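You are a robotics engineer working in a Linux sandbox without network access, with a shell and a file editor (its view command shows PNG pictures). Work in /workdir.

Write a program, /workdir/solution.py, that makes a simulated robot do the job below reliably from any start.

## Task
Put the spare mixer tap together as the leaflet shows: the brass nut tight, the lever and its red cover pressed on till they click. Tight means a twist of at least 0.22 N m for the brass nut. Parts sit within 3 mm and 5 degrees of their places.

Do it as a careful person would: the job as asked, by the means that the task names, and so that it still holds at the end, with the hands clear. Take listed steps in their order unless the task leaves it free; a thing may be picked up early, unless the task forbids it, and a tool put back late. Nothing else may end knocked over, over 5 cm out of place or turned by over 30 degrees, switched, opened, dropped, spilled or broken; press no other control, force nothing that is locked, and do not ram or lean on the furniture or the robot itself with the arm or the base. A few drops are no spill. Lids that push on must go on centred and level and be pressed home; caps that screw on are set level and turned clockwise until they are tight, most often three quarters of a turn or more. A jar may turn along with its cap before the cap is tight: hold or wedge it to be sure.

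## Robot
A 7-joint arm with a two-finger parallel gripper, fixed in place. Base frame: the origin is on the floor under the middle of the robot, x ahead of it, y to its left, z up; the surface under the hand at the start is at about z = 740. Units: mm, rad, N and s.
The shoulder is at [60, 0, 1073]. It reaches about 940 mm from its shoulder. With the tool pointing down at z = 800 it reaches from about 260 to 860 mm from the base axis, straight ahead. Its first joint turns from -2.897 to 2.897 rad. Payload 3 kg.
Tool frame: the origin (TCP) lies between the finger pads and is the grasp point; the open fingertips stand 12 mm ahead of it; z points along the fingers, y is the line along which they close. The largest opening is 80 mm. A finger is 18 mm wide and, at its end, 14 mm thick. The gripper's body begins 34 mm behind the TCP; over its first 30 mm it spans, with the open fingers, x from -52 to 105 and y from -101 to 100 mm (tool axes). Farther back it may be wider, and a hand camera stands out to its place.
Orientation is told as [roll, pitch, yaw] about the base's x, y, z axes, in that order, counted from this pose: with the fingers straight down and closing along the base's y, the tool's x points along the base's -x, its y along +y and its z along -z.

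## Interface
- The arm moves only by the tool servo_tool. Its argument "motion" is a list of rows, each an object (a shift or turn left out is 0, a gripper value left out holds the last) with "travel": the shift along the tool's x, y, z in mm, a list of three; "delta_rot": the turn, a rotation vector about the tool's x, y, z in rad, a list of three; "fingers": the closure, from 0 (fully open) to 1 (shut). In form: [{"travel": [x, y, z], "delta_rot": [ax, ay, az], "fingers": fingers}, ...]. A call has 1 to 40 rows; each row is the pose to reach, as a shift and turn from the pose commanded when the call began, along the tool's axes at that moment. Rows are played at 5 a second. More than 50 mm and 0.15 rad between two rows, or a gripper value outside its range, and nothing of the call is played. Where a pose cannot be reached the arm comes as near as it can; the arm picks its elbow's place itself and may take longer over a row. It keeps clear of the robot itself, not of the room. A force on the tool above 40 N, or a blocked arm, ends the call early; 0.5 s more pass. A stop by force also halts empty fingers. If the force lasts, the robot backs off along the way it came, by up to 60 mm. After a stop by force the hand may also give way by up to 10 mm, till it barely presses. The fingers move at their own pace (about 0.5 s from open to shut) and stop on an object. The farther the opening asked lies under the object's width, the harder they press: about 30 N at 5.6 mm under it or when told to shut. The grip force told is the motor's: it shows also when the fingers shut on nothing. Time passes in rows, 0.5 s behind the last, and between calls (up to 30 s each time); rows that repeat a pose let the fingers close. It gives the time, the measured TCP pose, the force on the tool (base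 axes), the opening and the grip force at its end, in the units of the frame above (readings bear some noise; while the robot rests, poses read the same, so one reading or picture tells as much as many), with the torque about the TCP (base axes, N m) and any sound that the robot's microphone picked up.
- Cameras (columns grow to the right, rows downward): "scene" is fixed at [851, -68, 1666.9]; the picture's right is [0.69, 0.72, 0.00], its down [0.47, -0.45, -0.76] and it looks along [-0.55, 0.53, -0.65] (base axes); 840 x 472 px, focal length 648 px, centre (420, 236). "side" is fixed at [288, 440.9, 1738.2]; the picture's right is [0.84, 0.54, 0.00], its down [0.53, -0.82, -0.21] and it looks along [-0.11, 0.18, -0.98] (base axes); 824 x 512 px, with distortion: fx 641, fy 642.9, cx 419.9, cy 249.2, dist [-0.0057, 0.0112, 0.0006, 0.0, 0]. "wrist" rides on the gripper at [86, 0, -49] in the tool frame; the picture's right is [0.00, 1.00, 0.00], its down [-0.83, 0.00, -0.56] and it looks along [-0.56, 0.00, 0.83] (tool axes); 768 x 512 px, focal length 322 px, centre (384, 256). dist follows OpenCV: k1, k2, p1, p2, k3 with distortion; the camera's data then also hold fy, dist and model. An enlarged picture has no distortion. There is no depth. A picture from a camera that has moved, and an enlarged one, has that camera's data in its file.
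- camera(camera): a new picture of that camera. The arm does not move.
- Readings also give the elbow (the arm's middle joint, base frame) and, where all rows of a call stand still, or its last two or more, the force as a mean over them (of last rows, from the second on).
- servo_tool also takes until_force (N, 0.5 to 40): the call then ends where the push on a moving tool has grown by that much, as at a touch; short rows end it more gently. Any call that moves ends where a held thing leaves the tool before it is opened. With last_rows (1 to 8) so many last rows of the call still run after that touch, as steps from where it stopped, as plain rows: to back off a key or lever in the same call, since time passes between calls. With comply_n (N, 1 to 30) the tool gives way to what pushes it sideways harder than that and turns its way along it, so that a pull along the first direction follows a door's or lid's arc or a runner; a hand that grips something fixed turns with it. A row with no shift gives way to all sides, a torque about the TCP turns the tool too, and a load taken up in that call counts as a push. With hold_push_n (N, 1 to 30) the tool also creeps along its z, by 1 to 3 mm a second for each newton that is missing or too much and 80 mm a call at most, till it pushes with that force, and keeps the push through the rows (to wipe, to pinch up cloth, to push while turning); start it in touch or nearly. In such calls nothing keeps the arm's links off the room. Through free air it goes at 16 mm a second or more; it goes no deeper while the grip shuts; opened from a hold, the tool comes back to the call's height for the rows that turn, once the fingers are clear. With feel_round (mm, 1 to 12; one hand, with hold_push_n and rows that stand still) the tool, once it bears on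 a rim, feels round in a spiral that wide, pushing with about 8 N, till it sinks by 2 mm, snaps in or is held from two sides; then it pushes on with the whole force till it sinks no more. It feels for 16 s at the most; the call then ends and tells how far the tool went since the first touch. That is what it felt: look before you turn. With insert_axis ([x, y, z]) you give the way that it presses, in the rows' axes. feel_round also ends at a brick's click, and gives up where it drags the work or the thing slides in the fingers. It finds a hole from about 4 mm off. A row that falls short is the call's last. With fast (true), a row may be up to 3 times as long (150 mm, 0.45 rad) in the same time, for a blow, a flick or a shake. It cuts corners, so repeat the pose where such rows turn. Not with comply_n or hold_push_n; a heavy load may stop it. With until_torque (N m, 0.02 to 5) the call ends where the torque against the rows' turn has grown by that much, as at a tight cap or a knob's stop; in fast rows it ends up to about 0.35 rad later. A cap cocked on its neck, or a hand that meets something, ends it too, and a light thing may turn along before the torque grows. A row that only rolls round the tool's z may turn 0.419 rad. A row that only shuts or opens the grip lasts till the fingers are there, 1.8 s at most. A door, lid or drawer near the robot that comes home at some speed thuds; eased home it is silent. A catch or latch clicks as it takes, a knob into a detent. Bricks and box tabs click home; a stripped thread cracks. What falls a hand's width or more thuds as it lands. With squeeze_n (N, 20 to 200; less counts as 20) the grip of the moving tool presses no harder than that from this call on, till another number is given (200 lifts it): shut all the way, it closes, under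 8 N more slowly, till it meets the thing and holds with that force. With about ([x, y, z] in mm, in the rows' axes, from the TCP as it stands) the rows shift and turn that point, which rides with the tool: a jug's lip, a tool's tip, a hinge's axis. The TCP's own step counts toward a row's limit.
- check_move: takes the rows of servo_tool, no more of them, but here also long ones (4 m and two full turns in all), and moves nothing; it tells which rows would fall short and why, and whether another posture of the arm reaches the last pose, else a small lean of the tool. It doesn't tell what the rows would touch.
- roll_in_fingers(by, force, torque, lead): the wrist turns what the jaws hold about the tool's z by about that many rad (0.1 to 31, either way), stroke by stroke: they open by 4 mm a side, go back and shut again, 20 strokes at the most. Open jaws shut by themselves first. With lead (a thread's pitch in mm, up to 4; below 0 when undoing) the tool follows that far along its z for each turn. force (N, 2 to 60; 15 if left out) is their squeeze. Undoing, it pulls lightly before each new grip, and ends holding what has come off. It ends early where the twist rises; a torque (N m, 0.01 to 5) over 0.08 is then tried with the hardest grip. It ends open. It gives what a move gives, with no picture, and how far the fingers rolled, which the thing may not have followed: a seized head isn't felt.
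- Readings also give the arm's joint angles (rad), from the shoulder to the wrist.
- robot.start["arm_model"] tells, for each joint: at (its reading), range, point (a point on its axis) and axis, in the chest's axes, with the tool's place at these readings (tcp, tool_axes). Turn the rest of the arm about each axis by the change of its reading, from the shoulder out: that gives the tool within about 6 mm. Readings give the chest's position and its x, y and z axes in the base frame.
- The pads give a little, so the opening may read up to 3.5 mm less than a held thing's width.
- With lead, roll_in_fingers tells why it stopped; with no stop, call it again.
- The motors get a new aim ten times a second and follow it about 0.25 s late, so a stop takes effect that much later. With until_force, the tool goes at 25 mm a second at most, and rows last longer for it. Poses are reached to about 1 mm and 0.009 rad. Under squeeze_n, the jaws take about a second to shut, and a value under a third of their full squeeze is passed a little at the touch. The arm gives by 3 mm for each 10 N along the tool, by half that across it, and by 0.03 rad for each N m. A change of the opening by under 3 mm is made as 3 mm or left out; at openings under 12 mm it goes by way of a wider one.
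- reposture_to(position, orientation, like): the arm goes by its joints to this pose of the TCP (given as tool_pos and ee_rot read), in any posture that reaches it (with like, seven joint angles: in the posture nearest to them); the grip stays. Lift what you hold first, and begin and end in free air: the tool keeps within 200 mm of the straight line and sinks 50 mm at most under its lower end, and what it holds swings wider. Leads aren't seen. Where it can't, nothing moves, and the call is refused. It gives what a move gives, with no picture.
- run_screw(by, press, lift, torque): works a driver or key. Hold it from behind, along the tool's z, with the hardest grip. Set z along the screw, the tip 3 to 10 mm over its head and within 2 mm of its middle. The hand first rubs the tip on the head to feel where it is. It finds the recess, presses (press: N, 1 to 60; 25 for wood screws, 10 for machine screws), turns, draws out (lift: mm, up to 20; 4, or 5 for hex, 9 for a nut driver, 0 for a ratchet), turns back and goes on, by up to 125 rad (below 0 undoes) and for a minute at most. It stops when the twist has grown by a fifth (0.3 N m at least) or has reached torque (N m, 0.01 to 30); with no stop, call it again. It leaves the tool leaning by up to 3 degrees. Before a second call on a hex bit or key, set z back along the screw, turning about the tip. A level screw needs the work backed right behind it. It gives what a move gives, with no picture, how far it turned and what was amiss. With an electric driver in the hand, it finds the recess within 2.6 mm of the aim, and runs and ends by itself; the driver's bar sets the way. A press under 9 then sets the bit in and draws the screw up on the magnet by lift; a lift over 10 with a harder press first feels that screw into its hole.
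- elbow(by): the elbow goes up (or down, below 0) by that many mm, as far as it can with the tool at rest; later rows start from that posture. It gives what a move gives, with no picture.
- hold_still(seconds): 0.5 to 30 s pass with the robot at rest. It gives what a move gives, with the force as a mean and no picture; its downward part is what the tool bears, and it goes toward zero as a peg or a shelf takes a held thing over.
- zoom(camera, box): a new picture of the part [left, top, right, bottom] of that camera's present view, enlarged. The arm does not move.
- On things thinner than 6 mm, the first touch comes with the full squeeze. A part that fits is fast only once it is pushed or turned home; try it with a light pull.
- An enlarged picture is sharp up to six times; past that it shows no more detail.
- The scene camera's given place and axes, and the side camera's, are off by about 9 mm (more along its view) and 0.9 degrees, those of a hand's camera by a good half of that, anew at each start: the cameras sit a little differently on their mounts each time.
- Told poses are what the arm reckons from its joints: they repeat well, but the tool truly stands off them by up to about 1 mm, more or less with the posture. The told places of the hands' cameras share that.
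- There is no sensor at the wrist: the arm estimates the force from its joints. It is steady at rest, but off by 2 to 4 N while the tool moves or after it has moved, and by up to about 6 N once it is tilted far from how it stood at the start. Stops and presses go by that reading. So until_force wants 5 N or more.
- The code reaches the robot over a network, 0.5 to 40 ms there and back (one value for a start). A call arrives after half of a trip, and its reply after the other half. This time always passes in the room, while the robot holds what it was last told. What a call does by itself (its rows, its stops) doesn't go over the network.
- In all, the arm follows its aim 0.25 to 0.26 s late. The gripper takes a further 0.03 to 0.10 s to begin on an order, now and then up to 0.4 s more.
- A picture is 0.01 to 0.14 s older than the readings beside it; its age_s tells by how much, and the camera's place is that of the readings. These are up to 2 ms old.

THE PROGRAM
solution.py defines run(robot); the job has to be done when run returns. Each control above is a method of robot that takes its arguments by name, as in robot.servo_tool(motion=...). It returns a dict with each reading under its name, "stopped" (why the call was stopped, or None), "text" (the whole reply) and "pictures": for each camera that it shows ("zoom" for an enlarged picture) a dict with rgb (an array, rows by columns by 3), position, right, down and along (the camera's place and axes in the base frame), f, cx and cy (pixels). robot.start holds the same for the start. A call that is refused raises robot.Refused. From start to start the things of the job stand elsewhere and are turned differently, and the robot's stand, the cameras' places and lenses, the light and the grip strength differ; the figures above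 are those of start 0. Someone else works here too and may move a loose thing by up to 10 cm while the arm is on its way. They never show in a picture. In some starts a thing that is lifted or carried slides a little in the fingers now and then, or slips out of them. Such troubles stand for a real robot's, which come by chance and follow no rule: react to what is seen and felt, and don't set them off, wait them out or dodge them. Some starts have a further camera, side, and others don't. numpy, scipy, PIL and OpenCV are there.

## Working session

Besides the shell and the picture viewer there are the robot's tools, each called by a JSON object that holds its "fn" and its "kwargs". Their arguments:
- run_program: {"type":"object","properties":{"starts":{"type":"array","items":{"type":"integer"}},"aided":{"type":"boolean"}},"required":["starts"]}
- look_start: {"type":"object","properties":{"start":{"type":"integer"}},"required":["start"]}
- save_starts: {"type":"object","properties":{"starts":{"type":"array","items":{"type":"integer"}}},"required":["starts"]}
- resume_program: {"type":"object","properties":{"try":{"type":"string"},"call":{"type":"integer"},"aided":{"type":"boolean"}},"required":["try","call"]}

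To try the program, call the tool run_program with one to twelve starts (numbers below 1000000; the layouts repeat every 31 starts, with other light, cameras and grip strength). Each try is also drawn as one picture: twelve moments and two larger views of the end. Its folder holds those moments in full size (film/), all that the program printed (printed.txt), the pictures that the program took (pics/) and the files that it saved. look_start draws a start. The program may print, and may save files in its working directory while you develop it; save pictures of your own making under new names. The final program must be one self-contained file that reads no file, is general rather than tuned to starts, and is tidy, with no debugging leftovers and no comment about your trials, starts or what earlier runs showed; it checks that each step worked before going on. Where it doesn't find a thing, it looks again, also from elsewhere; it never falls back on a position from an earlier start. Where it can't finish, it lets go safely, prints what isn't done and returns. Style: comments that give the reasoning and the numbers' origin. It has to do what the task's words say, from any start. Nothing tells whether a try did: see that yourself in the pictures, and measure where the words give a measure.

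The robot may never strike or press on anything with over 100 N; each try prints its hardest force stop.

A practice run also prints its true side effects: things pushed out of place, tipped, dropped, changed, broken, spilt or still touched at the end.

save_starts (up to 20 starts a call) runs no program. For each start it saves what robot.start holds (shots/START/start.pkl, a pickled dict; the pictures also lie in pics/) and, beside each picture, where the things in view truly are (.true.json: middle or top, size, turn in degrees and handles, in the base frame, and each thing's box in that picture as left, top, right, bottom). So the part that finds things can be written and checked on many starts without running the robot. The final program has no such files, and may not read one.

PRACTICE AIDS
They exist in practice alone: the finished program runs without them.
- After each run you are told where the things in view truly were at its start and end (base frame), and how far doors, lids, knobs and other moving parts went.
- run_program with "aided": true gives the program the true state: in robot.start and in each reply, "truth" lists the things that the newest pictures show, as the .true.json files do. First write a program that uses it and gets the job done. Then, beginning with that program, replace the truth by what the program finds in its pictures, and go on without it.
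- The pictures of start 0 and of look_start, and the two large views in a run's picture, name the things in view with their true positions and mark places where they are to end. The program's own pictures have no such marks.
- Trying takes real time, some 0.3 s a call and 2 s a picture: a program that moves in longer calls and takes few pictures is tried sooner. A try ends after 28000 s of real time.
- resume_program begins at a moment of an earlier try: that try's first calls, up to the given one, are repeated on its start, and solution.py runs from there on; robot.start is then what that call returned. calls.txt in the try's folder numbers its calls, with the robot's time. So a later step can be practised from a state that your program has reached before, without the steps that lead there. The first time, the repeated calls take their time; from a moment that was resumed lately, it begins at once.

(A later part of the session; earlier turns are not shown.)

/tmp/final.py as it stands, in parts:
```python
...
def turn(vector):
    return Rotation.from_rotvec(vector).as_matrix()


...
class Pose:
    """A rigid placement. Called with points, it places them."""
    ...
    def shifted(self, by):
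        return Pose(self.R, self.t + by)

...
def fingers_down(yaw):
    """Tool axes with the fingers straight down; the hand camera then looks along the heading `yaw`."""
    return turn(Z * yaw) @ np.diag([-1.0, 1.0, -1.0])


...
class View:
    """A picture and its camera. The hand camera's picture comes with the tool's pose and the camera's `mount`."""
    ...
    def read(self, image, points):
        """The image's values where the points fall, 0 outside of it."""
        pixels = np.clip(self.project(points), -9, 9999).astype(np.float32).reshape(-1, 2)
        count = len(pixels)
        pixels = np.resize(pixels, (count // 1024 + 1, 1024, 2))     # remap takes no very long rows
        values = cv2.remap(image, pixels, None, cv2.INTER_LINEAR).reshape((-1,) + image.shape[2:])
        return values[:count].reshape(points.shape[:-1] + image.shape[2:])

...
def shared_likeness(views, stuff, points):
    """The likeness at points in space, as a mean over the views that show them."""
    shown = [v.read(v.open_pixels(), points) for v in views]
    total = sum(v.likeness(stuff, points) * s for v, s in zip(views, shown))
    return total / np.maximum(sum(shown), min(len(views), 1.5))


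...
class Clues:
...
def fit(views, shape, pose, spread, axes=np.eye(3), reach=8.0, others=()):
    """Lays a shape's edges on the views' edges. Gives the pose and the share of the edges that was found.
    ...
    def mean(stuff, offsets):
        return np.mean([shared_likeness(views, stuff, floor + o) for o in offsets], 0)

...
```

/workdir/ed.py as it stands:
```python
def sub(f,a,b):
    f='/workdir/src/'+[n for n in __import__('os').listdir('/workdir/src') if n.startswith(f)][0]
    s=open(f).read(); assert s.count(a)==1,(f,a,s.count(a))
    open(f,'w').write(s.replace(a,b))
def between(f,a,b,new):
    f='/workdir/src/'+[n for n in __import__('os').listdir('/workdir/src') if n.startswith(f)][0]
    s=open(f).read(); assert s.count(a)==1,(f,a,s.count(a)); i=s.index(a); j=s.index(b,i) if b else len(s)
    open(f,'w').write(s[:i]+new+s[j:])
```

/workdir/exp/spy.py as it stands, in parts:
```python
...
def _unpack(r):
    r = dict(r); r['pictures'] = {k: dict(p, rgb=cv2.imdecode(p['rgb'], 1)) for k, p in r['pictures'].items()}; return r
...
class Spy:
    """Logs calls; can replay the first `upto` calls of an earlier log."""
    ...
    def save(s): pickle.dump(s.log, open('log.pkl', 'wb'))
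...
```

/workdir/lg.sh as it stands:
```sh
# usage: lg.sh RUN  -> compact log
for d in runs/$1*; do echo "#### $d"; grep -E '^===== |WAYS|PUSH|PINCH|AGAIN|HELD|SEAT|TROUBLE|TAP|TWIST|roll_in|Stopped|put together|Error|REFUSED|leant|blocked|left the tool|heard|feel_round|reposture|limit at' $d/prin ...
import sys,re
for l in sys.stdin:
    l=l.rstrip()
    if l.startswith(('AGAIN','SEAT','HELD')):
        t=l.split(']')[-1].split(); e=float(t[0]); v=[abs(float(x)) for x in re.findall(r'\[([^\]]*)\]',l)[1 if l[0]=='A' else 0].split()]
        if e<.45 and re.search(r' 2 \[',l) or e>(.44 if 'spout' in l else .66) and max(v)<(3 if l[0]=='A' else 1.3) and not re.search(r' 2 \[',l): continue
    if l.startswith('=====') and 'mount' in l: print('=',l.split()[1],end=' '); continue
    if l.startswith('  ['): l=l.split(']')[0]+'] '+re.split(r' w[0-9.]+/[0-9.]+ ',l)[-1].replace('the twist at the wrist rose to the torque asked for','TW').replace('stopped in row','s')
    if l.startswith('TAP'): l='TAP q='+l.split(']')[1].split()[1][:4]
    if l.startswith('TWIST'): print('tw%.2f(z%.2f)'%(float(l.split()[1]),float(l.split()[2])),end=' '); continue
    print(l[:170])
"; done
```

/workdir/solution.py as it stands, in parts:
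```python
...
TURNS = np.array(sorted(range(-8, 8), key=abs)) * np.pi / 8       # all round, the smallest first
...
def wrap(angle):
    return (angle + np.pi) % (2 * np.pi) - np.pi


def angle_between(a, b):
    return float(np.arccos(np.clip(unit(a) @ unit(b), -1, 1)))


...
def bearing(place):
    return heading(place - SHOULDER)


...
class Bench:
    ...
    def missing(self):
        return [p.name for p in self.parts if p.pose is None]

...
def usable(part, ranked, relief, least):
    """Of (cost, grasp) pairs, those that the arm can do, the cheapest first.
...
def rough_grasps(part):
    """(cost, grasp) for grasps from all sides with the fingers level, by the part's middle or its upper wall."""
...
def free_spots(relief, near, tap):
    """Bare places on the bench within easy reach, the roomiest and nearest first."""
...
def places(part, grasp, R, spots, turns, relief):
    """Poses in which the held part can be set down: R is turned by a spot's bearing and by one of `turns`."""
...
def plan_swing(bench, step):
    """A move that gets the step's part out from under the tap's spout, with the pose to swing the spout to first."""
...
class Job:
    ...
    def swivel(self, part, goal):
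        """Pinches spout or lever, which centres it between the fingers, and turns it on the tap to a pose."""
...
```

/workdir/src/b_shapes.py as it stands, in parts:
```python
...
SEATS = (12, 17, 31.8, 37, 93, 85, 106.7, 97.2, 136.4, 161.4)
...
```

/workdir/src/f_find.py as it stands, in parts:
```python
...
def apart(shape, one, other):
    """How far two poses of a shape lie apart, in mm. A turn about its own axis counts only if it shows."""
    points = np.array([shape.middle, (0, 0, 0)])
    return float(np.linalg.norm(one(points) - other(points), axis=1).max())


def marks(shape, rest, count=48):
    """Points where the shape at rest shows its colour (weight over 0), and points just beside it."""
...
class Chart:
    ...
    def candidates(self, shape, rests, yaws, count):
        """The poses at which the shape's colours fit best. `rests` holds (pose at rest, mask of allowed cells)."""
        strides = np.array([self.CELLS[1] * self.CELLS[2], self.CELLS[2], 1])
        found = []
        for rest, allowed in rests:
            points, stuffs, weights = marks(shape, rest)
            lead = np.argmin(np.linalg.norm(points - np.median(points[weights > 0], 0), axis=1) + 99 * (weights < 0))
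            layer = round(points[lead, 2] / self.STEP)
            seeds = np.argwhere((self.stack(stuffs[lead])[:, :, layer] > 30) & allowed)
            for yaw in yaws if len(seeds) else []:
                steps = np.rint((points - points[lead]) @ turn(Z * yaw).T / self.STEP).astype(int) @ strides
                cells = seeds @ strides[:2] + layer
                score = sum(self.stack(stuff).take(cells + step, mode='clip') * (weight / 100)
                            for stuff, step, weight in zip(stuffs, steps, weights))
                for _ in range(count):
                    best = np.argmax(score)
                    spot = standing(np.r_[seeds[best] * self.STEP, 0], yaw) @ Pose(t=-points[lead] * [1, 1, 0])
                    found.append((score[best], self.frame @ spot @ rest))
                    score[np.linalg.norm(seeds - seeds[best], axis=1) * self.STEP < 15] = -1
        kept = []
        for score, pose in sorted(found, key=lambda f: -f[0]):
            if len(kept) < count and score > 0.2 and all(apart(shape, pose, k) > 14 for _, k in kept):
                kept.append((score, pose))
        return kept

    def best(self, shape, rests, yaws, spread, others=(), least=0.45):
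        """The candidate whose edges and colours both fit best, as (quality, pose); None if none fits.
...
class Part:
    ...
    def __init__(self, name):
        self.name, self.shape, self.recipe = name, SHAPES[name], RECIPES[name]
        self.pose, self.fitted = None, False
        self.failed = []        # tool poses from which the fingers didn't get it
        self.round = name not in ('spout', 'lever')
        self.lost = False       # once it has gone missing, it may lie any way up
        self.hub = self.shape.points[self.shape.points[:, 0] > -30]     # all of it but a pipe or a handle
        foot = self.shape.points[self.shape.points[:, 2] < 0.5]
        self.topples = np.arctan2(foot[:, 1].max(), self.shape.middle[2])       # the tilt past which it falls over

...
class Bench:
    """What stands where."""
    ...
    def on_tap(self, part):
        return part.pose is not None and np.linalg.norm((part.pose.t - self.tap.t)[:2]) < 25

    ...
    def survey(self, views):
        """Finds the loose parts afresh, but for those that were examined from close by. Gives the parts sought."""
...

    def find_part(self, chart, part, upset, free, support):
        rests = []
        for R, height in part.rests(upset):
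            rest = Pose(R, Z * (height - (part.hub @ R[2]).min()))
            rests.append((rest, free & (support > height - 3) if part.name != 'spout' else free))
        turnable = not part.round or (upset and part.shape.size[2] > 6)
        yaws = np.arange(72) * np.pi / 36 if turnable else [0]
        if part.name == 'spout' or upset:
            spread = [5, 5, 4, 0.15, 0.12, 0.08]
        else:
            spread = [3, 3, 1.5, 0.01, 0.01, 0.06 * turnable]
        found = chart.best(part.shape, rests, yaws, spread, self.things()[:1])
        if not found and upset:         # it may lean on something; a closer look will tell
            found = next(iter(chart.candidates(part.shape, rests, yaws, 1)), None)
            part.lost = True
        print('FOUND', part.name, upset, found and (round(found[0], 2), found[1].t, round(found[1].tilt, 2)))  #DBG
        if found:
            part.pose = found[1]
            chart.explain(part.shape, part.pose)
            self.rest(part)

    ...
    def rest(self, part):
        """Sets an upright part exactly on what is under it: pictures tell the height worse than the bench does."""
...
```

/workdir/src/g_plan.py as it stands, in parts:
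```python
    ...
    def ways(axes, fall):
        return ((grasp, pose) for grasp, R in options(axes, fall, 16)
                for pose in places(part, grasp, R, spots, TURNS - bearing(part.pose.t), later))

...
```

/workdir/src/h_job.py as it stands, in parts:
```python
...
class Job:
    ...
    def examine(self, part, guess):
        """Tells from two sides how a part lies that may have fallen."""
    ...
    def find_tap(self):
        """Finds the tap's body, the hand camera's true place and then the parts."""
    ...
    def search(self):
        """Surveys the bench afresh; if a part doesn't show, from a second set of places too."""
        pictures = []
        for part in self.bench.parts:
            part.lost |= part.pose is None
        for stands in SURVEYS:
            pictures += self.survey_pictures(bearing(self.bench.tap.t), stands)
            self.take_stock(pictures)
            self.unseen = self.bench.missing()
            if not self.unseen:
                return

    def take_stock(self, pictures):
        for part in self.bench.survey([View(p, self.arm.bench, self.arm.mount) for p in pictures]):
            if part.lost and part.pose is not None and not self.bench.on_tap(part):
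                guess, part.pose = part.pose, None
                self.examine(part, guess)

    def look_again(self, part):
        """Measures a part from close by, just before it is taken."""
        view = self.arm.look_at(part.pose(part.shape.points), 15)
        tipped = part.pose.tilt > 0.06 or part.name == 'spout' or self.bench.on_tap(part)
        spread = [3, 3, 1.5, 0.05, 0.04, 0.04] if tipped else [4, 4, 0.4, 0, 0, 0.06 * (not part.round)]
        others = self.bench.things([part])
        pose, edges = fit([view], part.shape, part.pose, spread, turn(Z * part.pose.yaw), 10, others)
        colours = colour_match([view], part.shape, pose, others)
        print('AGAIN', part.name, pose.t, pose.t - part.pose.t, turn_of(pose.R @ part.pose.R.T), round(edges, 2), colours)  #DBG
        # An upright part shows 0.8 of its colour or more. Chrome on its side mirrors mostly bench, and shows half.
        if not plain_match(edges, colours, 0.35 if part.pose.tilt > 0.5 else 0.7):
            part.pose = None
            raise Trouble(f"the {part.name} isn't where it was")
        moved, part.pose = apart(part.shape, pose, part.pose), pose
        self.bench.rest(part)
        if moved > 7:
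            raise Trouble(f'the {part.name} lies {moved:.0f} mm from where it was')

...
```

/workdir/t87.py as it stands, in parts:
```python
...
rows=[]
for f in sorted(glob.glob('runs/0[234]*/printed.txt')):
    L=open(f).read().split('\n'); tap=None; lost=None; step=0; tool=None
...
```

```bash
cd /workdir && cat > t90.py <<'EOF'
import pickle,time,glob,json,sys,os,io,contextlib
for _f in sorted(glob.glob('/workdir/src/[a-k]_*.py')): exec(compile(open(_f).read(),_f,'exec'))
exec(open('/workdir/exp/spy.py').read())
def pics(C): 
    out={}; w=80
    for n,(name,k,r) in enumerate(C):
        if 'tool_pos' in r: T=Pose(Rotation.from_euler('xyz', r['ee_rot']).as_matrix() @ fingers_down(0),r['tool_pos'])
        if name in('zoom','camera'): out[n]=dict(list(_unpack(r)['pictures'].values())[0],tool=T)
    return out
spy=Spy(None,'041_start28',10**6); spy.quiet=True; job=Job(spy)
with contextlib.redirect_stdout(io.StringIO()): job.find_tap()
B=job.bench; P=pics(spy.old)
for k in range(7):
    p=B.parts[k]; p.fitted=True; p.pose=B.tap.shifted(Z*SEATS[k])
B.parts[7].pose=None; B.parts[7].lost=True
VERBOSE=True
views=[View(P[n],job.arm.bench,job.arm.mount) for n in (387,389,391,393,395,397,403,405,408,410,413,415,417)[:int(sys.argv[1])]]
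fp=Bench.find_part
def fp2(s,chart,part,upset,free,support):
    if part.name=='dome cover' and upset:
        R=turn(X*np.pi); rest=Pose(R,Z*-(part.hub@R[2]).min())
        print('upside', [(round(a,2),b.t) for a,b in chart.candidates(part.shape,[(rest,free)],[0],8)])
        pts,st,w=marks(part.shape,rest); print(pts[:48].round(0)[::4])
        at=np.array([617,544,740])
        for k in (0,4,8,12): print([round(float(x),2) for x in shared_likeness(views,'chrome',pts[k::16]+at)])
        print(shared_likeness(views,'chrome',pts[:48]+at).mean(),shared_likeness(views,'chrome',pts[48:]+at).mean())
        print(fit([views[i] for i in (4,5)],part.shape,Pose(R,at+rest.t),[5,5,4,.15,.12,.08],np.eye(3),9)[1])
    return fp(s,chart,part,upset,free,support)
Bench.find_part=fp2
B.survey(views)
EOF
export OMP_NUM_THREADS=1; python t90.py 13; grep -n "dome" src/b_shapes.py
```

```text
   cand 0.82 [ 83.13 624.23 740.  ] 0.0 0.56 0.828808069229126 4
   cand 0.73 [ 71.38 606.29 740.  ] 0.0 0.41 0.8295910358428955 4
   cand 0.7 [ 58.48 586.57 740.  ] 0.0 0.4 0.7848596572875977 4
   cand 0.69 [ 83.24 624.43 740.  ] 0.0 0.56 0.8252437710762024 4
   cand 0.67 [104.1  656.31 740.  ] 0.0 0.35 0.7146224975585938 4
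   cand 0.67 [ 82.93 624.2  740.  ] 0.0 0.56 0.8180164098739624 4
   cand 0.66 [ 58.26 586.24 740.  ] 0.0 0.4 0.78727126121521 4
   cand 0.65 [ 83.15 623.99 740.  ] 0.0 0.55 0.8230499029159546 4
   cand 0.51 [-126.49  674.25  740.  ] 0.0 0.5 0.5621604919433594 4
   cand 0.49 [-126.56  674.26  740.  ] 0.0 0.49 0.5614162683486938 4
   cand 0.45 [-126.35  673.99  740.  ] 0.0 0.49 0.5598210096359253 4
   cand 0.42 [-148.84  714.99  740.  ] 0.0 0.22 0.4571720361709595 4
   cand 0.41 [-126.45  674.39  740.  ] 0.0 0.49 0.560361385345459 4
   cand 0.38 [-126.65  674.36  740.  ] 0.0 0.49 0.5615049004554749 4
   cand 0.38 [-126.31  673.79  740.  ] 0.0 0.49 0.5602730512619019 4
   cand 0.38 [-126.49  674.05  740.  ] 0.0 0.49 0.5598076581954956 4
   cand 0.53 [621.12 547.42 740.42] 0.0 0.36 0.8022158741950989 4
   cand 0.46 [315.6 171.3 739.6] 0.0 0.2 0.22223424911499023 3
   cand 0.45 [-422.94  842.62  740.44] 0.0 0.27 0.8972641825675964 1
   cand 0.37 [247.05 176.26 739.64] 0.0 0.22 0.29051491618156433 3
   cand 0.34 [-399.27  830.52  740.64] 0.0 0.11 0.8524528741836548 2
   cand 0.34 [604.77 505.62 739.85] 0.0 0.12 0.3137713372707367 4
   cand 0.32 [528.16 471.71 739.92] 0.0 0.15 0.3813762366771698 4
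   cand 0.27 [574.94 484.9  739.94] 0.0 0.11 0.25615590810775757 4
FOUND dome cover False None
   cand 0.8 [500.99 485.36 739.9 ] 0.0 0.68 0.8645339012145996 4
FOUND lever False (np.float64(1.08), array([500.99, 485.36, 739.9 ]), 0.0)
   cand 0.71 [456.42 648.78 739.81] 0.0 0.77 0.796302318572998 4
FOUND red cover False (np.float64(1.12), array([456.42, 648.78, 739.81]), 0.0)
upside [(np.float64(0.44), array([617.95, 542.22, 775.9 ])), (np.float64(0.29), array([650.98, 560.15, 775.9 ])), (np.float64(0.25), array([-119.82,  666.64,  775.9 ]))]
[[ 28.   0.  36.]
 [  1. -28.  36.]
 [-27.  -3.  36.]
 [ -4.  27.  36.]
 [ 27.   6.  36.]
 [-12.  -8.   3.]
 [ 10.  11.   3.]
 [ -3. -17.   4.]
 [ -6.  16.   4.]
 [ 19.  -9.   4.]
 [-16. -12.   4.]
 [ -4.  20.   4.]]
[0.93, 0.86, 0.34, 0.0, 0.0, 0.0]
[0.98, 0.33, 0.33, 0.0, 0.0, 0.13]
[0.69, 0.72, 0.57, 0.0, 0.0, 0.08]
[0.63, 0.49, 0.43, 0.0, 0.0, 0.15]
0.5978641 0.050600056
0.6512124361741657
   cand 0.59 [-423.22  788.31  765.56] 1.91 0.18 0.2933627963066101 2
   cand 0.59 [-383.58  804.53  771.25] 1.69 0.12 0.20983190834522247 2
   cand 0.57 [ 99.97 935.85 769.1 ] 1.54 0.22 0.7961342930793762 3
   cand 0.56 [ 62.47 927.1  775.17] 1.73 0.2 0.6189930438995361 3
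   cand 0.55 [ 98.25 948.1  773.24] 1.46 0.23 0.7054443955421448 3
   cand 0.55 [ 67.28 949.59 770.58] 1.62 0.18 0.6199117302894592 3
   cand 0.53 [-439.15  806.64  768.12] 1.55 0.16 0.6257336735725403 1
   cand 0.53 [-410.13  787.34  770.11] 1.47 0.2 0.3655644655227661 2
FOUND dome cover True (np.float64(0.59), array([-423.4 ,  792.64,  768.7 ]), 1.57)
187:    'dome cover': Shape(Turned([(26.5, 0), (28.7, 0), (28.7, 24), (27.3, 29), (24, 33), (18.5, 35.3), (12.7, 36.1),
197:LEAFLET = ('base seal', 'plinth ring', 'slip ring', 'spout', 'slip ring', 'cartridge', 'brass nut', 'dome cover',
218:    'dome cover': Recipe([Hold(Z * 12, Z, 12, 57.4)], (26,), 153, 124, 94),
```

```bash
cd /workdir && mkdir -p bak/src_l && cp src/*.py bak/src_l/ && cat > /tmp/e.py <<'EOF'
import sys; sys.path.insert(0,'/workdir')
from ed import *
sub('f','''        """The poses at which the shape's colours fit best. `rests` holds (pose at rest, mask of allowed cells)."""
''','''        """The poses at which the shape's colours fit best. `rests` holds (pose at rest, mask of allowed cells).

        Some ways to rest fit any patch of that colour, so the best two of each way come on top of the count.
        """
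''')
sub('f','''        for rest, allowed in rests:
            points, stuffs''','''        for way, (rest, allowed) in enumerate(rests):
            points, stuffs''')
sub('f','''found.append((score[best], self.frame @ spot @ rest))''','''found.append((score[best], way, self.frame @ spot @ rest))''')
sub('f','''        kept = []
        for score, pose in sorted(found, key=lambda f: -f[0]):
            if len(kept) < count and score > 0.2 and all(apart(shape, pose, k) > 14 for _, k in kept):
                kept.append((score, pose))
''','''        kept, ways = [], []
        for score, way, pose in sorted(found, key=lambda f: -f[0]):
            wanted = score > 0.2 and (len(kept) < count or ways.count(way) < 2)
            if wanted and all(apart(shape, pose, k) > 14 for _, k in kept):
                kept.append((score, pose))
                ways.append(way)
''')
sub('f','''        self.lost = False       # once it has gone missing, it may lie any way up
''','''        self.lost = False       # once it has gone missing, it may lie any way up
        self.duds = []          # places where the present search took something else for it
''')
sub('f','''    def find_part(self, chart, part, upset, free, support):
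        rests = []
''','''    def find_part(self, chart, part, upset, free, support):
        rests = []
        for place in part.duds:
            free = free & (np.linalg.norm((chart.floor - place)[..., :2], axis=-1) > 50)
''')
between('h','''    def take_stock(self, pictures):''','''    def look_again(self, part):''','''    def take_stock(self, pictures):
        """Finds the parts in a survey. What may be a fallen part gets a closer look, and so do two more guesses."""
        views = [View(p, self.arm.bench, self.arm.mount) for p in pictures]
        for _ in range(3):
            guesses = [(p, p.pose) for p in self.bench.survey(views)
                       if p.lost and p.pose is not None and not self.bench.on_tap(p)]
            for part, guess in guesses:
                part.pose = None
                self.examine(part, guess)
                if part.pose is None:
                    part.duds.append(guess(part.shape.middle))
            if all(part.pose is not None for part, _ in guesses):
                return

''')
sub('h','''            part.lost |= part.pose is None
''','''            part.lost, part.duds = part.lost or part.pose is None, []
''')
EOF
cat ed.py; python /tmp/e.py; grep -n "def take_stock" -B12 -A22 src/h_job.py
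```

```text
def sub(f,a,b):
    f='/workdir/src/'+[n for n in __import__('os').listdir('/workdir/src') if n.startswith(f)][0]
    s=open(f).read(); assert s.count(a)==1,(f,a,s.count(a))
    open(f,'w').write(s.replace(a,b))
def between(f,a,b,new):
    f='/workdir/src/'+[n for n in __import__('os').listdir('/workdir/src') if n.startswith(f)][0]
    s=open(f).read(); assert s.count(a)==1,(f,a,s.count(a)); i=s.index(a); j=s.index(b,i) if b else len(s)
    open(f,'w').write(s[:i]+new+s[j:])
84-    def search(self):
85-        """Surveys the bench afresh; if a part doesn't show, from a second set of places too."""
86-        pictures = []
87-        for part in self.bench.parts:
88-            part.lost, part.duds = part.lost or part.pose is None, []
89-        for stands in SURVEYS:
90-            pictures += self.survey_pictures(bearing(self.bench.tap.t), stands)
91-            self.take_stock(pictures)
92-            self.unseen = self.bench.missing()
93-            if not self.unseen:
94-                return
95-
96:    def take_stock(self, pictures):
97-        """Finds the parts in a survey. What may be a fallen part gets a closer look, and so do two more guesses."""
98-        views = [View(p, self.arm.bench, self.arm.mount) for p in pictures]
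99-        for _ in range(3):
100-            guesses = [(p, p.pose) for p in self.bench.survey(views)
101-                       if p.lost and p.pose is not None and not self.bench.on_tap(p)]
102-            for part, guess in guesses:
103-                part.pose = None
104-                self.examine(part, guess)
105-                if part.pose is None:
106-                    part.duds.append(guess(part.shape.middle))
107-            if all(part.pose is not None for part, _ in guesses):
108-                return
109-
110-    def look_again(self, part):
111-        """Measures a part from close by, just before it is taken."""
112-        view = self.arm.look_at(part.pose(part.shape.points), 15)
113-        tipped = part.pose.tilt > 0.06 or part.name == 'spout' or self.bench.on_tap(part)
114-        spread = [3, 3, 1.5, 0.05, 0.04, 0.04] if tipped else [4, 4, 0.4, 0, 0, 0.06 * (not part.round)]
115-        others = self.bench.things([part])
116-        pose, edges = fit([view], part.shape, part.pose, spread, turn(Z * part.pose.yaw), 10, others)
117-        colours = colour_match([view], part.shape, pose, others)
118-        print('AGAIN', part.name, pose.t, pose.t - part.pose.t, turn_of(pose.R @ part.pose.R.T), round(edges, 2), colours)  #DBG
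```

```bash
cd /workdir && export OMP_NUM_THREADS=1; (python t90.py 6 | grep FOUND; python t90.py 13 | grep FOUND) & 
cd /workdir; cat > t91.py <<'EOF'
# initial survey regression: replay find_tap and compare with the logged FOUND lines
import pickle,time,glob,json,sys,os,io,contextlib,re
for _f in sorted(glob.glob('/workdir/src/[a-k]_*.py')): exec(compile(open(_f).read(),_f,'exec'))
exec(open('/workdir/exp/spy.py').read())
for d in sys.argv[1:]:
    name=d.split('/')[-1]
    spy=Spy(None,name,10**6); spy.quiet=True; job=Job(spy); buf=io.StringIO(); t0=time.time()
    try:
        with contextlib.redirect_stdout(buf): job.find_tap()
    except BaseException as e: print(name,'EXC',repr(e))
    new=[l for l in buf.getvalue().split('\n') if l.startswith('FOUND')]
    old=[l.rstrip() for l in open(d+'/printed.txt') if l.startswith('FOUND')][:len(new)]
    print(name,'%.0fs'%(time.time()-t0),[(a,b) for a,b in zip(old,new) if a!=b],flush=True)
EOF
export OMP_NUM_THREADS=1; python t91.py runs/040_start25[0-4] runs/040_start24[89] runs/041_start4; wait
```

```text
040_start250 28s []
FOUND dome cover False None
FOUND lever False (np.float64(1.09), array([501.28, 485.21, 739.84]), 0.0)
FOUND red cover False (np.float64(1.15), array([456.63, 648.63, 739.69]), 0.0)
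FOUND dome cover True (np.float64(0.93), array([618.2 , 543.87, 775.38]), 3.12)
040_start251 30s []
040_start252 28s []
040_start253 26s []
FOUND dome cover False None
FOUND lever False (np.float64(1.08), array([500.99, 485.36, 739.9 ]), 0.0)
FOUND red cover False (np.float64(1.12), array([456.42, 648.78, 739.81]), 0.0)
FOUND dome cover True (np.float64(0.91), array([617.51, 543.52, 776.18]), 3.12)
040_start254 31s []
040_start248 EXC ReplayOver()
040_start248 60s [('FOUND slip ring False (np.float64(1.26), array([ 46.09, 749.58, 760.3 ]), 0.0)', 'FOUND slip ring False (np.float64(1.28), array([ 46.27, 749.63, 760.13]), 0.0)'), ('FOUND slip ring False (np.float64(1.22), array([ 51.12, 659.84, 760.55]), 0.0)', 'FOUND slip ring False (np.float64(1.24), array([ 51.25, 659.93, 760.35]), 0.0)'), ('FOUND base seal False (np.float64(1.22), array([ 56.12, 570.08, 759.95]), 0.0)', 'FOUND base seal False (np.float64(1.22), array([ 56.22, 570.12, 759.67]), 0.0)'), ('FOUND dome cover False (np.float64(1.13), array([373.62, 661.91, 739.79]), 0.0)', 'FOUND dome cover False (np.float64(1.13), array([373.73, 662.  , 739.77]), 0.0)'), ('FOUND cartridge False (np.float64(1.1), array([466.78, 689.14, 739.62]), 0.01)', 'FOUND cartridge False (np.float64(1.1), array([466.82, 689.16, 739.72]), 0.0)'), ('FOUND spout False (np.float64(1.02), array([211.34, 739.61, 745.34]), 0.19)', 'FOUND spout False (np.float64(1.02), array([211.6 , 739.83, 744.98]), 0.19)'), ('FOUND lever False (np.float64(0.92), array([328.75, 798.43, 740.8 ]), 0.0)', 'FOUND lever False (np.float64(0.63), array([327.76, 797.16, 741.66]), 0.0)'), ('FOUND plinth ring False (np.float64(1.19), array([446.3 , 564.94, 740.01]), 0.0)', 'FOUND plinth ring False (np.float64(1.19), array([446.4 , 564.96, 740.03]), 0.0)'), ('FOUND brass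 nut False (np.float64(1.27), array([211.92, 483.3 , 739.14]), 0.0)', 'FOUND brass nut False (np.float64(1.26), array([211.76, 483.1 , 739.31]), 0.0)'), ('FOUND red cover False (np.float64(1.19), array([342.55, 595.04, 739.86]), 0.0)', 'FOUND red cover False (np.float64(1.19), array([342.57, 595.01, 739.9 ]), 0.0)')]
040_start249 26s []
041_start4 30s []
```

```bash
cd /workdir && export OMP_NUM_THREADS=1; grep -n -E "^TAP|^FOUND|^WAYS|^=====" runs/040_start248/printed.txt | head -20 | cut -c1-200; cat > /tmp/r.py <<'EOF'
import pickle,time,glob,json,sys,os,io,contextlib,re
for _f in sorted(glob.glob(sys.argv[1]+'/[a-k]_*.py')): exec(compile(open(_f).read(),_f,'exec'))
exec(open('/workdir/exp/spy.py').read())
spy=Spy(None,'040_start248',10**6); spy.quiet=True; job=Job(spy)
try: job.find_tap()
except BaseException as e: print(repr(e))
EOF
python /tmp/r.py src | cut -c1-200 > /tmp/o1 & python /tmp/r.py bak/src_l | cut -c1-200 > /tmp/o2; wait; cat /tmp/o1; echo; cat /tmp/o2
```

```text
30:TAP [229.89 618.2  740.41] 0.00206420758505137 0.8025976877789358 [-2.35 -0.13  5.29]
31:FOUND slip ring False (np.float64(1.28), array([ 46.27, 749.63, 760.13]), 0.0)
32:FOUND slip ring False (np.float64(1.24), array([ 51.25, 659.93, 760.35]), 0.0)
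33:FOUND base seal False (np.float64(1.22), array([ 56.22, 570.12, 759.67]), 0.0)
34:FOUND dome cover False (np.float64(1.13), array([373.73, 662.  , 739.77]), 0.0)
35:FOUND cartridge False (np.float64(1.1), array([466.82, 689.16, 739.72]), 0.0)
36:FOUND spout False (np.float64(1.02), array([211.6 , 739.83, 744.98]), 0.19)
37:FOUND lever False None
38:FOUND plinth ring False (np.float64(1.19), array([446.4 , 564.96, 740.03]), 0.0)
39:FOUND brass nut False (np.float64(1.26), array([211.76, 483.1 , 739.31]), 0.0)
40:FOUND red cover False (np.float64(1.19), array([342.57, 595.01, 739.9 ]), 0.0)
41:FOUND lever True (np.float64(0.43), array([-449.11,  815.62,  761.94]), 1.57)
48:WAYS lever [(0, 0.06, 0.08, [-476.0, 854.0, 756.0]), (0, 0.05, 1.49, [-469.0, 847.0, 756.0]), (0, 0.04, 1.49, [-469.0, 847.0, 756.0]), (0, 0.01, 2.81, [-466.0, 848.0, 764.0])]
67:FOUND slip ring False (np.float64(1.26), array([ 46.09, 749.58, 760.3 ]), 0.0)
68:FOUND slip ring False (np.float64(1.22), array([ 51.12, 659.84, 760.55]), 0.0)
69:FOUND base seal False (np.float64(1.22), array([ 56.12, 570.08, 759.95]), 0.0)
70:FOUND dome cover False (np.float64(1.13), array([373.62, 661.91, 739.79]), 0.0)
71:FOUND cartridge False (np.float64(1.1), array([466.78, 689.14, 739.62]), 0.01)
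72:FOUND spout False (np.float64(1.02), array([211.34, 739.61, 745.34]), 0.19)
73:FOUND lever False (np.float64(0.92), array([328.75, 798.43, 740.8 ]), 0.0)
      miss [-0.6   0.08  0.1 ] [-1.95 -0.45 -2.19]
      miss [ 1.43  0.24 -0.6 ] [2.8  2.27 4.81]
      miss [-0.24 -0.58  0.2 ] [-4.64 -1.86 -3.19]
      miss [-1.05  0.31  0.8 ] [ 3.68  2.12 -3.19]
      miss [1.61 0.18 0.1 ] [ 0.76 -4.17  8.8 ]
      miss [ 0.46 -1.05 -0.5 ] [-1.61  5.6  -0.2 ]
      miss [ 1.    1.76 -0.3 ] [-3.08 -3.24 -7.05]
      miss [0.1  0.26 0.2 ] [-0.52 -1.93  1.96]
      miss [-0.1  -0.14 -0.3 ] [3.61 2.22 0.95]
TAP [229.89 618.2  740.41] 0.00206420758505137 0.8025976877789358 [-2.35 -0.13  5.29]
FOUND slip ring False (np.float64(1.28), array([ 46.27, 749.63, 760.13]), 0.0)
FOUND slip ring False (np.float64(1.24), array([ 51.25, 659.93, 760.35]), 0.0)
FOUND base seal False (np.float64(1.22), array([ 56.22, 570.12, 759.67]), 0.0)
FOUND dome cover False (np.float64(1.13), array([373.73, 662.  , 739.77]), 0.0)
FOUND cartridge False (np.float64(1.1), array([466.82, 689.16, 739.72]), 0.0)
FOUND spout False (np.float64(1.02), array([211.6 , 739.83, 744.98]), 0.19)
FOUND lever False None
FOUND plinth ring False (np.float64(1.19), array([446.4 , 564.96, 740.03]), 0.0)
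FOUND brass nut False (np.float64(1.26), array([211.76, 483.1 , 739.31]), 0.0)
FOUND red cover False (np.float64(1.19), array([342.57, 595.01, 739.9 ]), 0.0)
FOUND lever True (np.float64(0.43), array([-449.11,  815.62,  761.94]), 1.57)
      miss [ 0.57 -0.04 -0.2 ] [-2.55  1.23 -1.24]
      miss [-0.04 -0.41 -0.2 ] [ 4.44 -0.55  1.  ]
WAYS lever [(0, 0.06, 0.08, [-476.0, 854.0, 756.0]), (0, 0.05, 1.49, [-469.0, 847.0, 756.0]), (0, 0.04, 1.49, [-469.0, 847.0, 756.0]), (0, 0.01, 2.81, [-466.0, 848.0, 764.0])]
FOUND slip ring False (np.float64(1.28), array([ 46.27, 749.63, 760.13]), 0.0)
FOUND slip ring False (np.float64(1.24), array([ 51.25, 659.93, 760.35]), 0.0)
FOUND base seal False (np.float64(1.22), array([ 56.22, 570.12, 759.67]), 0.0)
FOUND dome cover False (np.float64(1.13), array([373.73, 662.  , 739.77]), 0.0)
FOUND cartridge False (np.float64(1.1), array([466.82, 689.16, 739.72]), 0.0)
FOUND spout False (np.float64(1.02), array([211.6 , 739.83, 744.98]), 0.19)
FOUND lever False (np.float64(0.63), array([327.76, 797.16, 741.66]), 0.0)
FOUND plinth ring False (np.float64(1.19), array([446.4 , 564.96, 740.03]), 0.0)
FOUND brass nut False (np.float64(1.26), array([211.76, 483.1 , 739.31]), 0.0)
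FOUND red cover False (np.float64(1.19), array([342.57, 595.01, 739.9 ]), 0.0)
      miss [-484.43    1.79    1.2 ] [ -2.34  -1.71 762.88]
REPLAY MISMATCH 26 elbow zoom
ReplayOver()

      miss [-0.6   0.08  0.1 ] [-1.95 -0.45 -2.19]
      miss [ 1.43  0.24 -0.6 ] [2.8  2.27 4.81]
      miss [-0.24 -0.58  0.2 ] [-4.64 -1.86 -3.19]
      miss [-1.05  0.31  0.8 ] [ 3.68  2.12 -3.19]
      miss [1.61 0.18 0.1 ] [ 0.76 -4.17  8.8 ]
      miss [ 0.46 -1.05 -0.5 ] [-1.61  5.6  -0.2 ]
      miss [ 1.    1.76 -0.3 ] [-3.08 -3.24 -7.05]
      miss [0.1  0.26 0.2 ] [-0.52 -1.93  1.96]
      miss [-0.1  -0.14 -0.3 ] [3.61 2.22 0.95]
TAP [229.89 618.2  740.41] 0.00206420758505137 0.8025976877789358 [-2.35 -0.13  5.29]
FOUND slip ring False (np.float64(1.28), array([ 46.27, 749.63, 760.13]), 0.0)
FOUND slip ring False (np.float64(1.24), array([ 51.25, 659.93, 760.35]), 0.0)
FOUND base seal False (np.float64(1.22), array([ 56.22, 570.12, 759.67]), 0.0)
FOUND dome cover False (np.float64(1.13), array([373.73, 662.  , 739.77]), 0.0)
FOUND cartridge False (np.float64(1.1), array([466.82, 689.16, 739.72]), 0.0)
FOUND spout False (np.float64(1.02), array([211.6 , 739.83, 744.98]), 0.19)
FOUND lever False None
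FOUND plinth ring False (np.float64(1.19), array([446.4 , 564.96, 740.03]), 0.0)
FOUND brass nut False (np.float64(1.26), array([211.76, 483.1 , 739.31]), 0.0)
FOUND red cover False (np.float64(1.19), array([342.57, 595.01, 739.9 ]), 0.0)
FOUND lever True (np.float64(0.43), array([-449.11,  815.62,  761.94]), 1.57)
      miss [ 0.57 -0.04 -0.2 ] [-2.55  1.23 -1.24]
      miss [-0.04 -0.41 -0.2 ] [ 4.44 -0.55  1.  ]
WAYS lever [(0, 0.06, 0.08, [-476.0, 854.0, 756.0]), (0, 0.05, 1.49, [-469.0, 847.0, 756.0]), (0, 0.04, 1.49, [-469.0, 847.0, 756.0]), (0, 0.01, 2.81, [-466.0, 848.0, 764.0])]
```

```bash
cd /workdir && cat > exp/swing.py <<'EOF'

_run = run
def run(robot):
    spy = Spy(robot); t0 = time.time()
    done = set(); nm = Job.next_move
    def nm2(job):
        B = job.bench; part = B.parts[job.step]
        if job.step in (5, 9) and ('s', job.step) not in done and not B.missing():
            done.add(('s', job.step))
            swing = plan_swing(B, job.step)
            print('TROUBLE forced swing', swing and wrap(swing[0].yaw - B.tap.yaw))
            if swing:
                job.swivel(B.spout, swing[0]); return swing[1]
        if job.step in (5, 6, 7, 9) and ('f', job.step) not in done and not B.missing():
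            done.add(('f', job.step))
            relief = B.relief([part]); spots = free_spots(relief, part.pose.t, B.tap)
            ranked = [(c + 3 * abs(angle_between((part.pose @ g.tool).axis, -Z) - 0.6), g) for c, g in rough_grasps(part)]
            for grasp in itertools.islice(usable(part, ranked, relief, 3), 16):
                for pose in places(part, grasp, part.pose.R, spots, TURNS - bearing(part.pose.t), relief):
                    print('TROUBLE forced rough fetch', part.name, grasp.width)
                    return part, grasp._replace(rough=True), pose
        return nm(job)
    Job.next_move = nm2
    try: _run(spy)
    except Exception:
        import traceback; print(traceback.format_exc())
    finally:
        spy.save(); print('real', time.time() - t0); print('=' * 2500)
EOF
cat src/[a-h]_*.py exp/spy.py exp/swing.py > solution.py; python -c "import ast;ast.parse(open('solution.py').read())"
```

```text
(no output)
```

{"fn": "run_program", "kwargs": {"starts": [2,13]}}

```text
start 2: the program ran to its end; ended at 880 s after 424 calls; force stops 1, the hardest at 40 N; side effects: none; picture: runs/042_start2/film.png
truly, at the start (base frame, mm): base seal middle [38.0, 625.0, 762.0], turned 19.0 degrees; plinth ring middle [166.0, 794.0, 747.0], turned 112.0 degrees; slip ring middle [10.0, 710.0, 762.0], turned 19.0 degrees; swivel spout middle [-131.0, 570.0, 760.0], turned 125.0 degrees; slip ring middle [-19.0, 795.0, 762.0], turned 19.0 degrees; tap cartridge middle [336.0, 553.0, 774.0], turned 68.0 degrees; dome cover middle [435.0, 620.0, 758.0], turned 8.0 degrees; brass nut middle [152.0, 561.0, 748.0], turned -114.0 degrees; spare tap lever middle [427.0, 729.0, 758.0], turned -125.0 degrees; screw cover middle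 [321.0, 739.0, 746.0], turned 76.0 degrees
truly, at the end (base frame, mm): base seal middle [180.0, 668.0, 755.0], turned -4.0 degrees; plinth ring middle [180.0, 667.0, 764.0], turned 111.0 degrees; slip ring middle [180.0, 668.0, 774.0], turned 10.0 degrees; swivel spout middle [106.0, 668.0, 819.0], turned 0.0 degrees; slip ring middle [179.0, 668.0, 835.0], turned 0.0 degrees; tap cartridge middle [180.0, 668.0, 859.0], turned 87.0 degrees; dome cover middle [180.0, 668.0, 856.0], turned 50.0 degrees; brass nut middle [180.0, 668.0, 855.0], turned 17.0 degrees; spare tap lever middle [142.0, 667.0, 895.0], turned 1.0 degrees; screw cover middle [180.0, 668.0, 908.0], turned 88.0 degrees; tap parts board middle [-33.0, 696.0, 766.0], turned 19.0 degrees; tap leaflet middle [273.0, 979.0, 873.0], turned -2.0 degrees
=============================================================================================================================================================================================================================================================================================================================================================================================================================================================================================================================================================================================================================================================================================================================================================================================================================================================================================================================================================================================================================================================================================================================================================================================================================================================================================================================================================================================================================================================================================================================================================================================================================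======================================================================================================================================================================================================================================================================================================================================================================================================================================================================================================================================================================================================================================================================================================================================================================================================================================================================================================================================================================

start 13: the program ran to its end; ended at 824 s after 404 calls; force stops 0; side effects: none; picture: runs/042_start13/film.png
truly, at the start (base frame, mm): base seal middle [285.0, 604.0, 762.0], turned -55.0 degrees; plinth ring middle [591.0, 466.0, 747.0], turned -125.0 degrees; slip ring middle [358.0, 656.0, 762.0], turned -55.0 degrees; swivel spout middle [300.0, 847.0, 760.0], turned -135.0 degrees; slip ring middle [432.0, 708.0, 762.0], turned -55.0 degrees; tap cartridge middle [690.0, 270.0, 774.0], turned 14.0 degrees; dome cover middle [408.0, 335.0, 758.0], turned -34.0 degrees; brass nut middle [553.0, 573.0, 748.0], turned 130.0 degrees; spare tap lever middle [752.0, 358.0, 758.0], turned -5.0 degrees; screw cover middle [432.0, 260.0, 746.0], turned -38.0 degrees
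truly, at the end (base frame, mm): base seal middle [459.0, 486.0, 754.0], turned -69.0 degrees; plinth ring middle [458.0, 486.0, 764.0], turned -110.0 degrees; slip ring middle [459.0, 486.0, 774.0], turned -57.0 degrees; swivel spout middle [406.0, 539.0, 819.0], turned -45.0 degrees; slip ring middle [458.0, 487.0, 835.0], turned -63.0 degrees; tap cartridge middle [458.0, 487.0, 859.0], turned 34.0 degrees; dome cover middle [458.0, 487.0, 856.0], turned -28.0 degrees; brass nut middle [458.0, 486.0, 855.0], turned 108.0 degrees; spare tap lever middle [431.0, 513.0, 895.0], turned -44.0 degrees; screw cover middle [458.0, 487.0, 908.0], turned -25.0 degrees; tap leaflet middle [684.0, 712.0, 873.0], turned -45.0 degrees; tap parts board middle [333.0, 693.0, 766.0], turned -55.0 degrees
===========================================================================================================================================================================================================================================================================================================================================================================================================================================================================================================================================================================================================================================================================================================================================================================================================================================================================================================================================================================================================================================================================================================================================================================================================================================================================================================================================================================================================================================================================================================================================================================================================================================================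========================================================================================================================================================================================================================================================================================================================================================================================================================================================================================================================================================================================================================================================================================================================================================================================================================================================================================================================================
```

```bash
cd /workdir; sh lg.sh 042; grep -n -i -E "force on the tool|40 N|above|blocked" runs/042_start2/printed.txt | cut -c1-330 | head
```

```text
#### runs/042_start13
TAP q=0.78
= 0 = 1 = 2 ===== 3 spout [ 46.39 503.34 770.34] [0.66 4.98 5.34] 71
===== 3 spout [174.54 563.67 746.66] [ 1.24  3.   48.76] 71
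AGAIN spout [ 42.31 504.56 774.19] [-3.44  1.7  -2.25] [-0.09  0.05 -0.02] 0.4 0.8907088041305542
TROUBLE the spout lies 8 mm from where it was
===== 3 spout [174.11 426.71 746.66] [ 0.54  1.31 48.49] 71
AGAIN spout [ 41.16 501.94 775.28] [-1.15 -2.62  1.1 ] [-0.01  0.07 -0.01] 0.44 0.8148369789123535
===== 3 slip ring [560.52 330.88 742.11] [ 0.34  0.19 12.06] 72.2
===== 3 lever [724.69 103.69 740.  ] [ 0.39  0.   19.06] 59
= 3 AGAIN spout [167.97 426.08 748.19] [-6.3  -1.59  1.53] [-0.01 -0.01 -0.09] 0.62 0.9860866665840149
= 4 TROUBLE forced swing 0.5999999999979737
PINCH swing 0.5999999999979737 0.0028993365010667738 [-5.7  3.9 20.4]
PINCH spout True
===== 5 cartridge [626.45 297.86 740.  ] [-0. -0. 47.] 39.1
AGAIN cartridge [692.11 266.28 739.97] [ 1.22 -3.46 -0.03] [ 0.  0. -0.] 0.05 0.0
TROUBLE the cartridge isn't where it was
PINCH swing -0.5971006634969065 -0.002598984263470605 [ 1.2 -1.4  0.5]
PINCH spout True
WAYS cartridge [(1, 0.8, 0.0, [611.0, 298.0, 775.0]), (1, 0.8, 0.0, [611.0, 298.0, 775.0]), (0, 0.24, 3.11, [612.0, 298.0, 774.0]), (0, 0.24, 3.13, [612.0, 298.0, 774.0])
= 5 TROUBLE forced rough fetch brass nut 49.63705897950496
===== 6 brass nut [593.9  352.92 740.  ] [ 0.23  0.3  15.01] 65.63705897950496
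= 6   [267] fingers rolled: 17.977 | strokes: 7
  [271] fingers rolled: 1.1 | strokes: 3 | stopped: TW
tw0.40(z0.04) TROUBLE forced rough fetch dome cover 57.40000899981413
===== 7 dome cover [295.2  395.32 740.  ] [ 1.22  0.71 28.96] 73.40000899981413
= 7 = 8   [362] heard: snap | s 14: FORCE
SEAT lever 2 [0.05 0.31 0.09] [-0.12 -0.11  1.17] 0.66 0.8559139966964722
TROUBLE forced swing None
TROUBLE forced rough fetch red cover 17.787567452036974
===== 9 red cover [430.58 272.52 740.  ] [ 0.37  1.36 16.79] 33.787567452036974
= 9   [401] heard: snap | s 16: FORCE
The tap is put together.
#### runs/042_start2
TAP q=0.83
= 0 ===== 1 plinth ring [229.71 427.55 740.11] [ 0.24  0.31 14.06] 74.5
= 1 = 2 ===== 3 spout [-22.32 437.17 767.48] [-55.88  -5.02  38.86] 35.6
===== 3 spout [-95.27 412.56 746.66] [-0.18 -1.4  60.49] 71
===== 3 slip ring [229.69 427.56 742.11] [ 0.19  0.34 12.06] 72.2
  [139] s 7: the force on the tool passed its limit at 40 N (the readings are from after the stop); the commanded pose is now the measured one
===== 3 red cover [472.47 462.89 740.1 ] [-0. -0. 13.] 33.8
= 3 = 4 TROUBLE forced swing 0.600000000026351
PINCH swing 0.600000000026351 -0.002411457508889825 [-5.   2.4 18.3]
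PINCH spout True
===== 5 cartridge [317.52 497.27 740.  ] [-0. -0. 47.] 39.1
PINCH swing -0.6024114575352408 -0.0017575740797557415 [ 0.6 -2.7 -1.1]
PINCH spout True
TROUBLE forced rough fetch cartridge 23.05951453909178
===== 5 cartridge [317.52 497.27 740.  ] [ 0.84  1.13 60.86] 39.05951453909178
= 5 TROUBLE forced rough fetch brass nut 49.64573531375993
===== 6 brass nut [172.95 487.08 740.  ] [-0.86 -1.12 16.79] 65.64573531375993
= 6   [290] fingers rolled: 17.802 | strokes: 7
  [294] fingers rolled: 1.117 | strokes: 3 | stopped: TW
tw0.80(z0.07) TROUBLE forced rough fetch dome cover 57.374540892192954
===== 7 dome cover [345.13 550.55 740.  ] [-1.4  -0.19 28.96] 73.37454089219295
= 7 = 8   [382] heard: snap | s 14: FORCE
SEAT lever 2 [0.11 0.01 0.  ] [ 0.02 -0.04  0.45] 0.76 0.8484866619110107
TROUBLE forced swing None
TROUBLE forced rough fetch red cover 17.799783608299208
===== 9 red cover [472.47 462.89 740.  ] [ 0.01  1.41 16.79] 33.79978360829921
= 9   [421] heard: snap | s 13: FORCE
The tap is put together.
273:  [139] t285.8 9 until_force=6.0 [230.7 428.4 753.4] [0.0 0.129 -2.569] F[-1.1 1.4 -0.4] T[-0.3 -0.33 0.36] w55.1/41.8 stopped in row 7: the force on the tool passed its limit at 40 N (the readings are from after the stop); the commanded pose is now the measured one
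```

```bash
cd /workdir && sed -n 255,282p runs/042_start2/printed.txt | cut -c1-240; grep -n "def set_down" -A22 src/h_job.py
```

```text
      miss [ 0.35 -0.46 -0.05] [ 3.82  2.36 -4.47]
  [130] pic
AGAIN slip ring [-18.81 795.32 760.51] [-1.81  0.63  0.51] [ 0.  0. -0.] 0.94 0.7288700342178345
  [131] t266.1 3  [-21.6 790.6 816.8] [0.003 0.129 -2.098] F[0.0 0.1 0.7] T[-0.24 -0.01 0.17] w71.1/0.0 
      miss [-0.03  0.03  0.13] [-3.14 -1.62 -0.39]
  [132] t269.1 12 until_force=6.0 [-18.7 795.0 775.2] [0.004 0.129 -2.096] F[0.4 -0.2 0.1] T[-0.2 -0.09 0.1] w71.1/0.1 
      miss [ 0.12 -0.31  0.17] [-3.63 -2.48  1.48]
  [133] t270.0 2 until_force=6.0 [-18.5 796.5 772.7] [-0.006 0.133 -2.098] F[-1.1 0.7 -1.3] T[-0.1 -0.2 0.06] w71.1/0.0 
      miss [0.12 0.85 0.64] [4.81 4.08 0.79]
  [134] t270.9 2 until_force=6.0 [-18.9 795.6 771.9] [0.004 0.129 -2.096] F[-0.7 -0.8 -0.6] T[0.14 -0.34 0.1] w71.1/0.1 
      miss [-0.28 -0.05 -0.16] [-3.63 -2.48  1.48]
  [135] t272.2 3 squeeze_n=60 [-18.8 795.6 771.8] [0.004 0.129 -2.096] F[-0.6 -0.8 -0.6] T[0.14 -0.33 0.11] w55.1/42.0 
  [136] t274.2 7 until_force=20 [-18.5 795.7 787.6] [0.004 0.129 -2.096] F[0.6 -0.9 -1.8] T[-0.04 -0.1 0.21] w55.1/42.5 
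      miss [ 0.3  0.1 -0.2] [0. 0. 0.]
  [137] t281.4 33  [229.5 427.1 777.0] [-0.004 0.133 -2.578] F[1.0 0.9 -0.5] T[-0.18 -0.11 0.24] w55.1/41.9 
      miss [-0.39 -0.58 -1.91] [ 4.47  0.35 -5.02]
  [138] t283.9 10 until_force=6.0 [229.4 426.7 757.1] [-0.002 0.131 -2.567] F[-1.1 0.6 -1.0] T[-0.05 -0.13 0.09] w55.1/41.9 
      miss [-0.49 -0.98  0.19] [1.72 0.99 5.72]
  [139] t285.8 9 until_force=6.0 [230.7 428.4 753.4] [0.0 0.129 -2.569] F[-1.1 1.4 -0.4] T[-0.3 -0.33 0.36] w55.1/41.8 stopped in row 7: the force on the tool passed its limit at 40 N (the readings are from after the stop); the commanded po
      miss [0.81 0.72 2.49] [-1.03  1.6   3.46]
  [140] t286.7 2  [230.8 428.1 754.9] [0.002 0.129 -2.569] F[-0.3 1.9 -1.1] T[-0.4 -0.12 0.25] w55.1/41.7 
      miss [ 0.1 -0.3  0. ] [-1.67 -1.07 -0.26]
  [141] t288.0 3  [230.8 428.2 754.8] [0.002 0.127 -2.569] F[-0.3 1.7 -1.2] T[-0.38 -0.12 0.26] w72.1/0.1 
  [142] t290.2 8  [223.9 424.4 814.5] [0.002 0.127 -2.569] F[0.9 -0.6 -1.4] T[0.02 -0.01 0.17] w72.1/0.2 
      miss [-0.45  0.22  0.18] [0. 0. 0.]
===== 3 red cover [472.47 462.89 740.1 ] [-0. -0. 13.] 33.8
  [143] t294.9 15  [322.2 738.2 813.6] [0.0 0.0 3.135] F[0.4 0.9 -1.3] T[-0.15 -0.11 0.22] w34.0/0.1 
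      miss [-0.44 -0.32  0.6 ] [-0.   -0.   -2.99]
283:    def set_down(self, pose):
284-        part, tool = self.part, pose @ self.held.inv()
285-        self.travel(tool.shifted(Z * 25))
286-        if self.approach(tool.shifted(Z * 3), stride=3) < 1.5 and not self.arm.stopped:
287-            self.approach(tool.shifted(Z * -3), stride=1.2)     # the bench is hard, and a stop comes 0.25 s late
288-        pose = self.arm.tool @ self.held
289-        self.arm.shift(Z * 1.5)         # takes the touch's force off, so that the fingertips don't scrape as they open
290-        # Unless it stands, or is the spout laid on its side, it may roll or topple and has to be looked for again.
291-        lies_still = part.name == 'spout' and abs(pose.tilt - np.pi / 2) < 0.25
292-        self.let_go(part.settled(pose) if part.tipped(pose) < 0.35 else pose if lies_still else None)
293-
294-    def put_aside(self):
295-        """Empties the hand after some trouble. What is still between the fingers is set down on a bare place."""
296-        arm, part = self.arm, self.part
297-        if part is None:
298-            return
299-        if arm.opening > 2:
300-            relief = self.bench.relief([part])
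301-            self.grasp = Grasp(self.held.inv(), arm.opening, min(80, arm.opening + 16))
302-            spots = free_spots(relief, arm.tool.t, self.bench.tap)
303-            place = next(places(part, self.grasp, arm.tool.R @ self.held.R, spots, TURNS - bearing(arm.tool.t), relief),
304-                         None)
305-            try:
```

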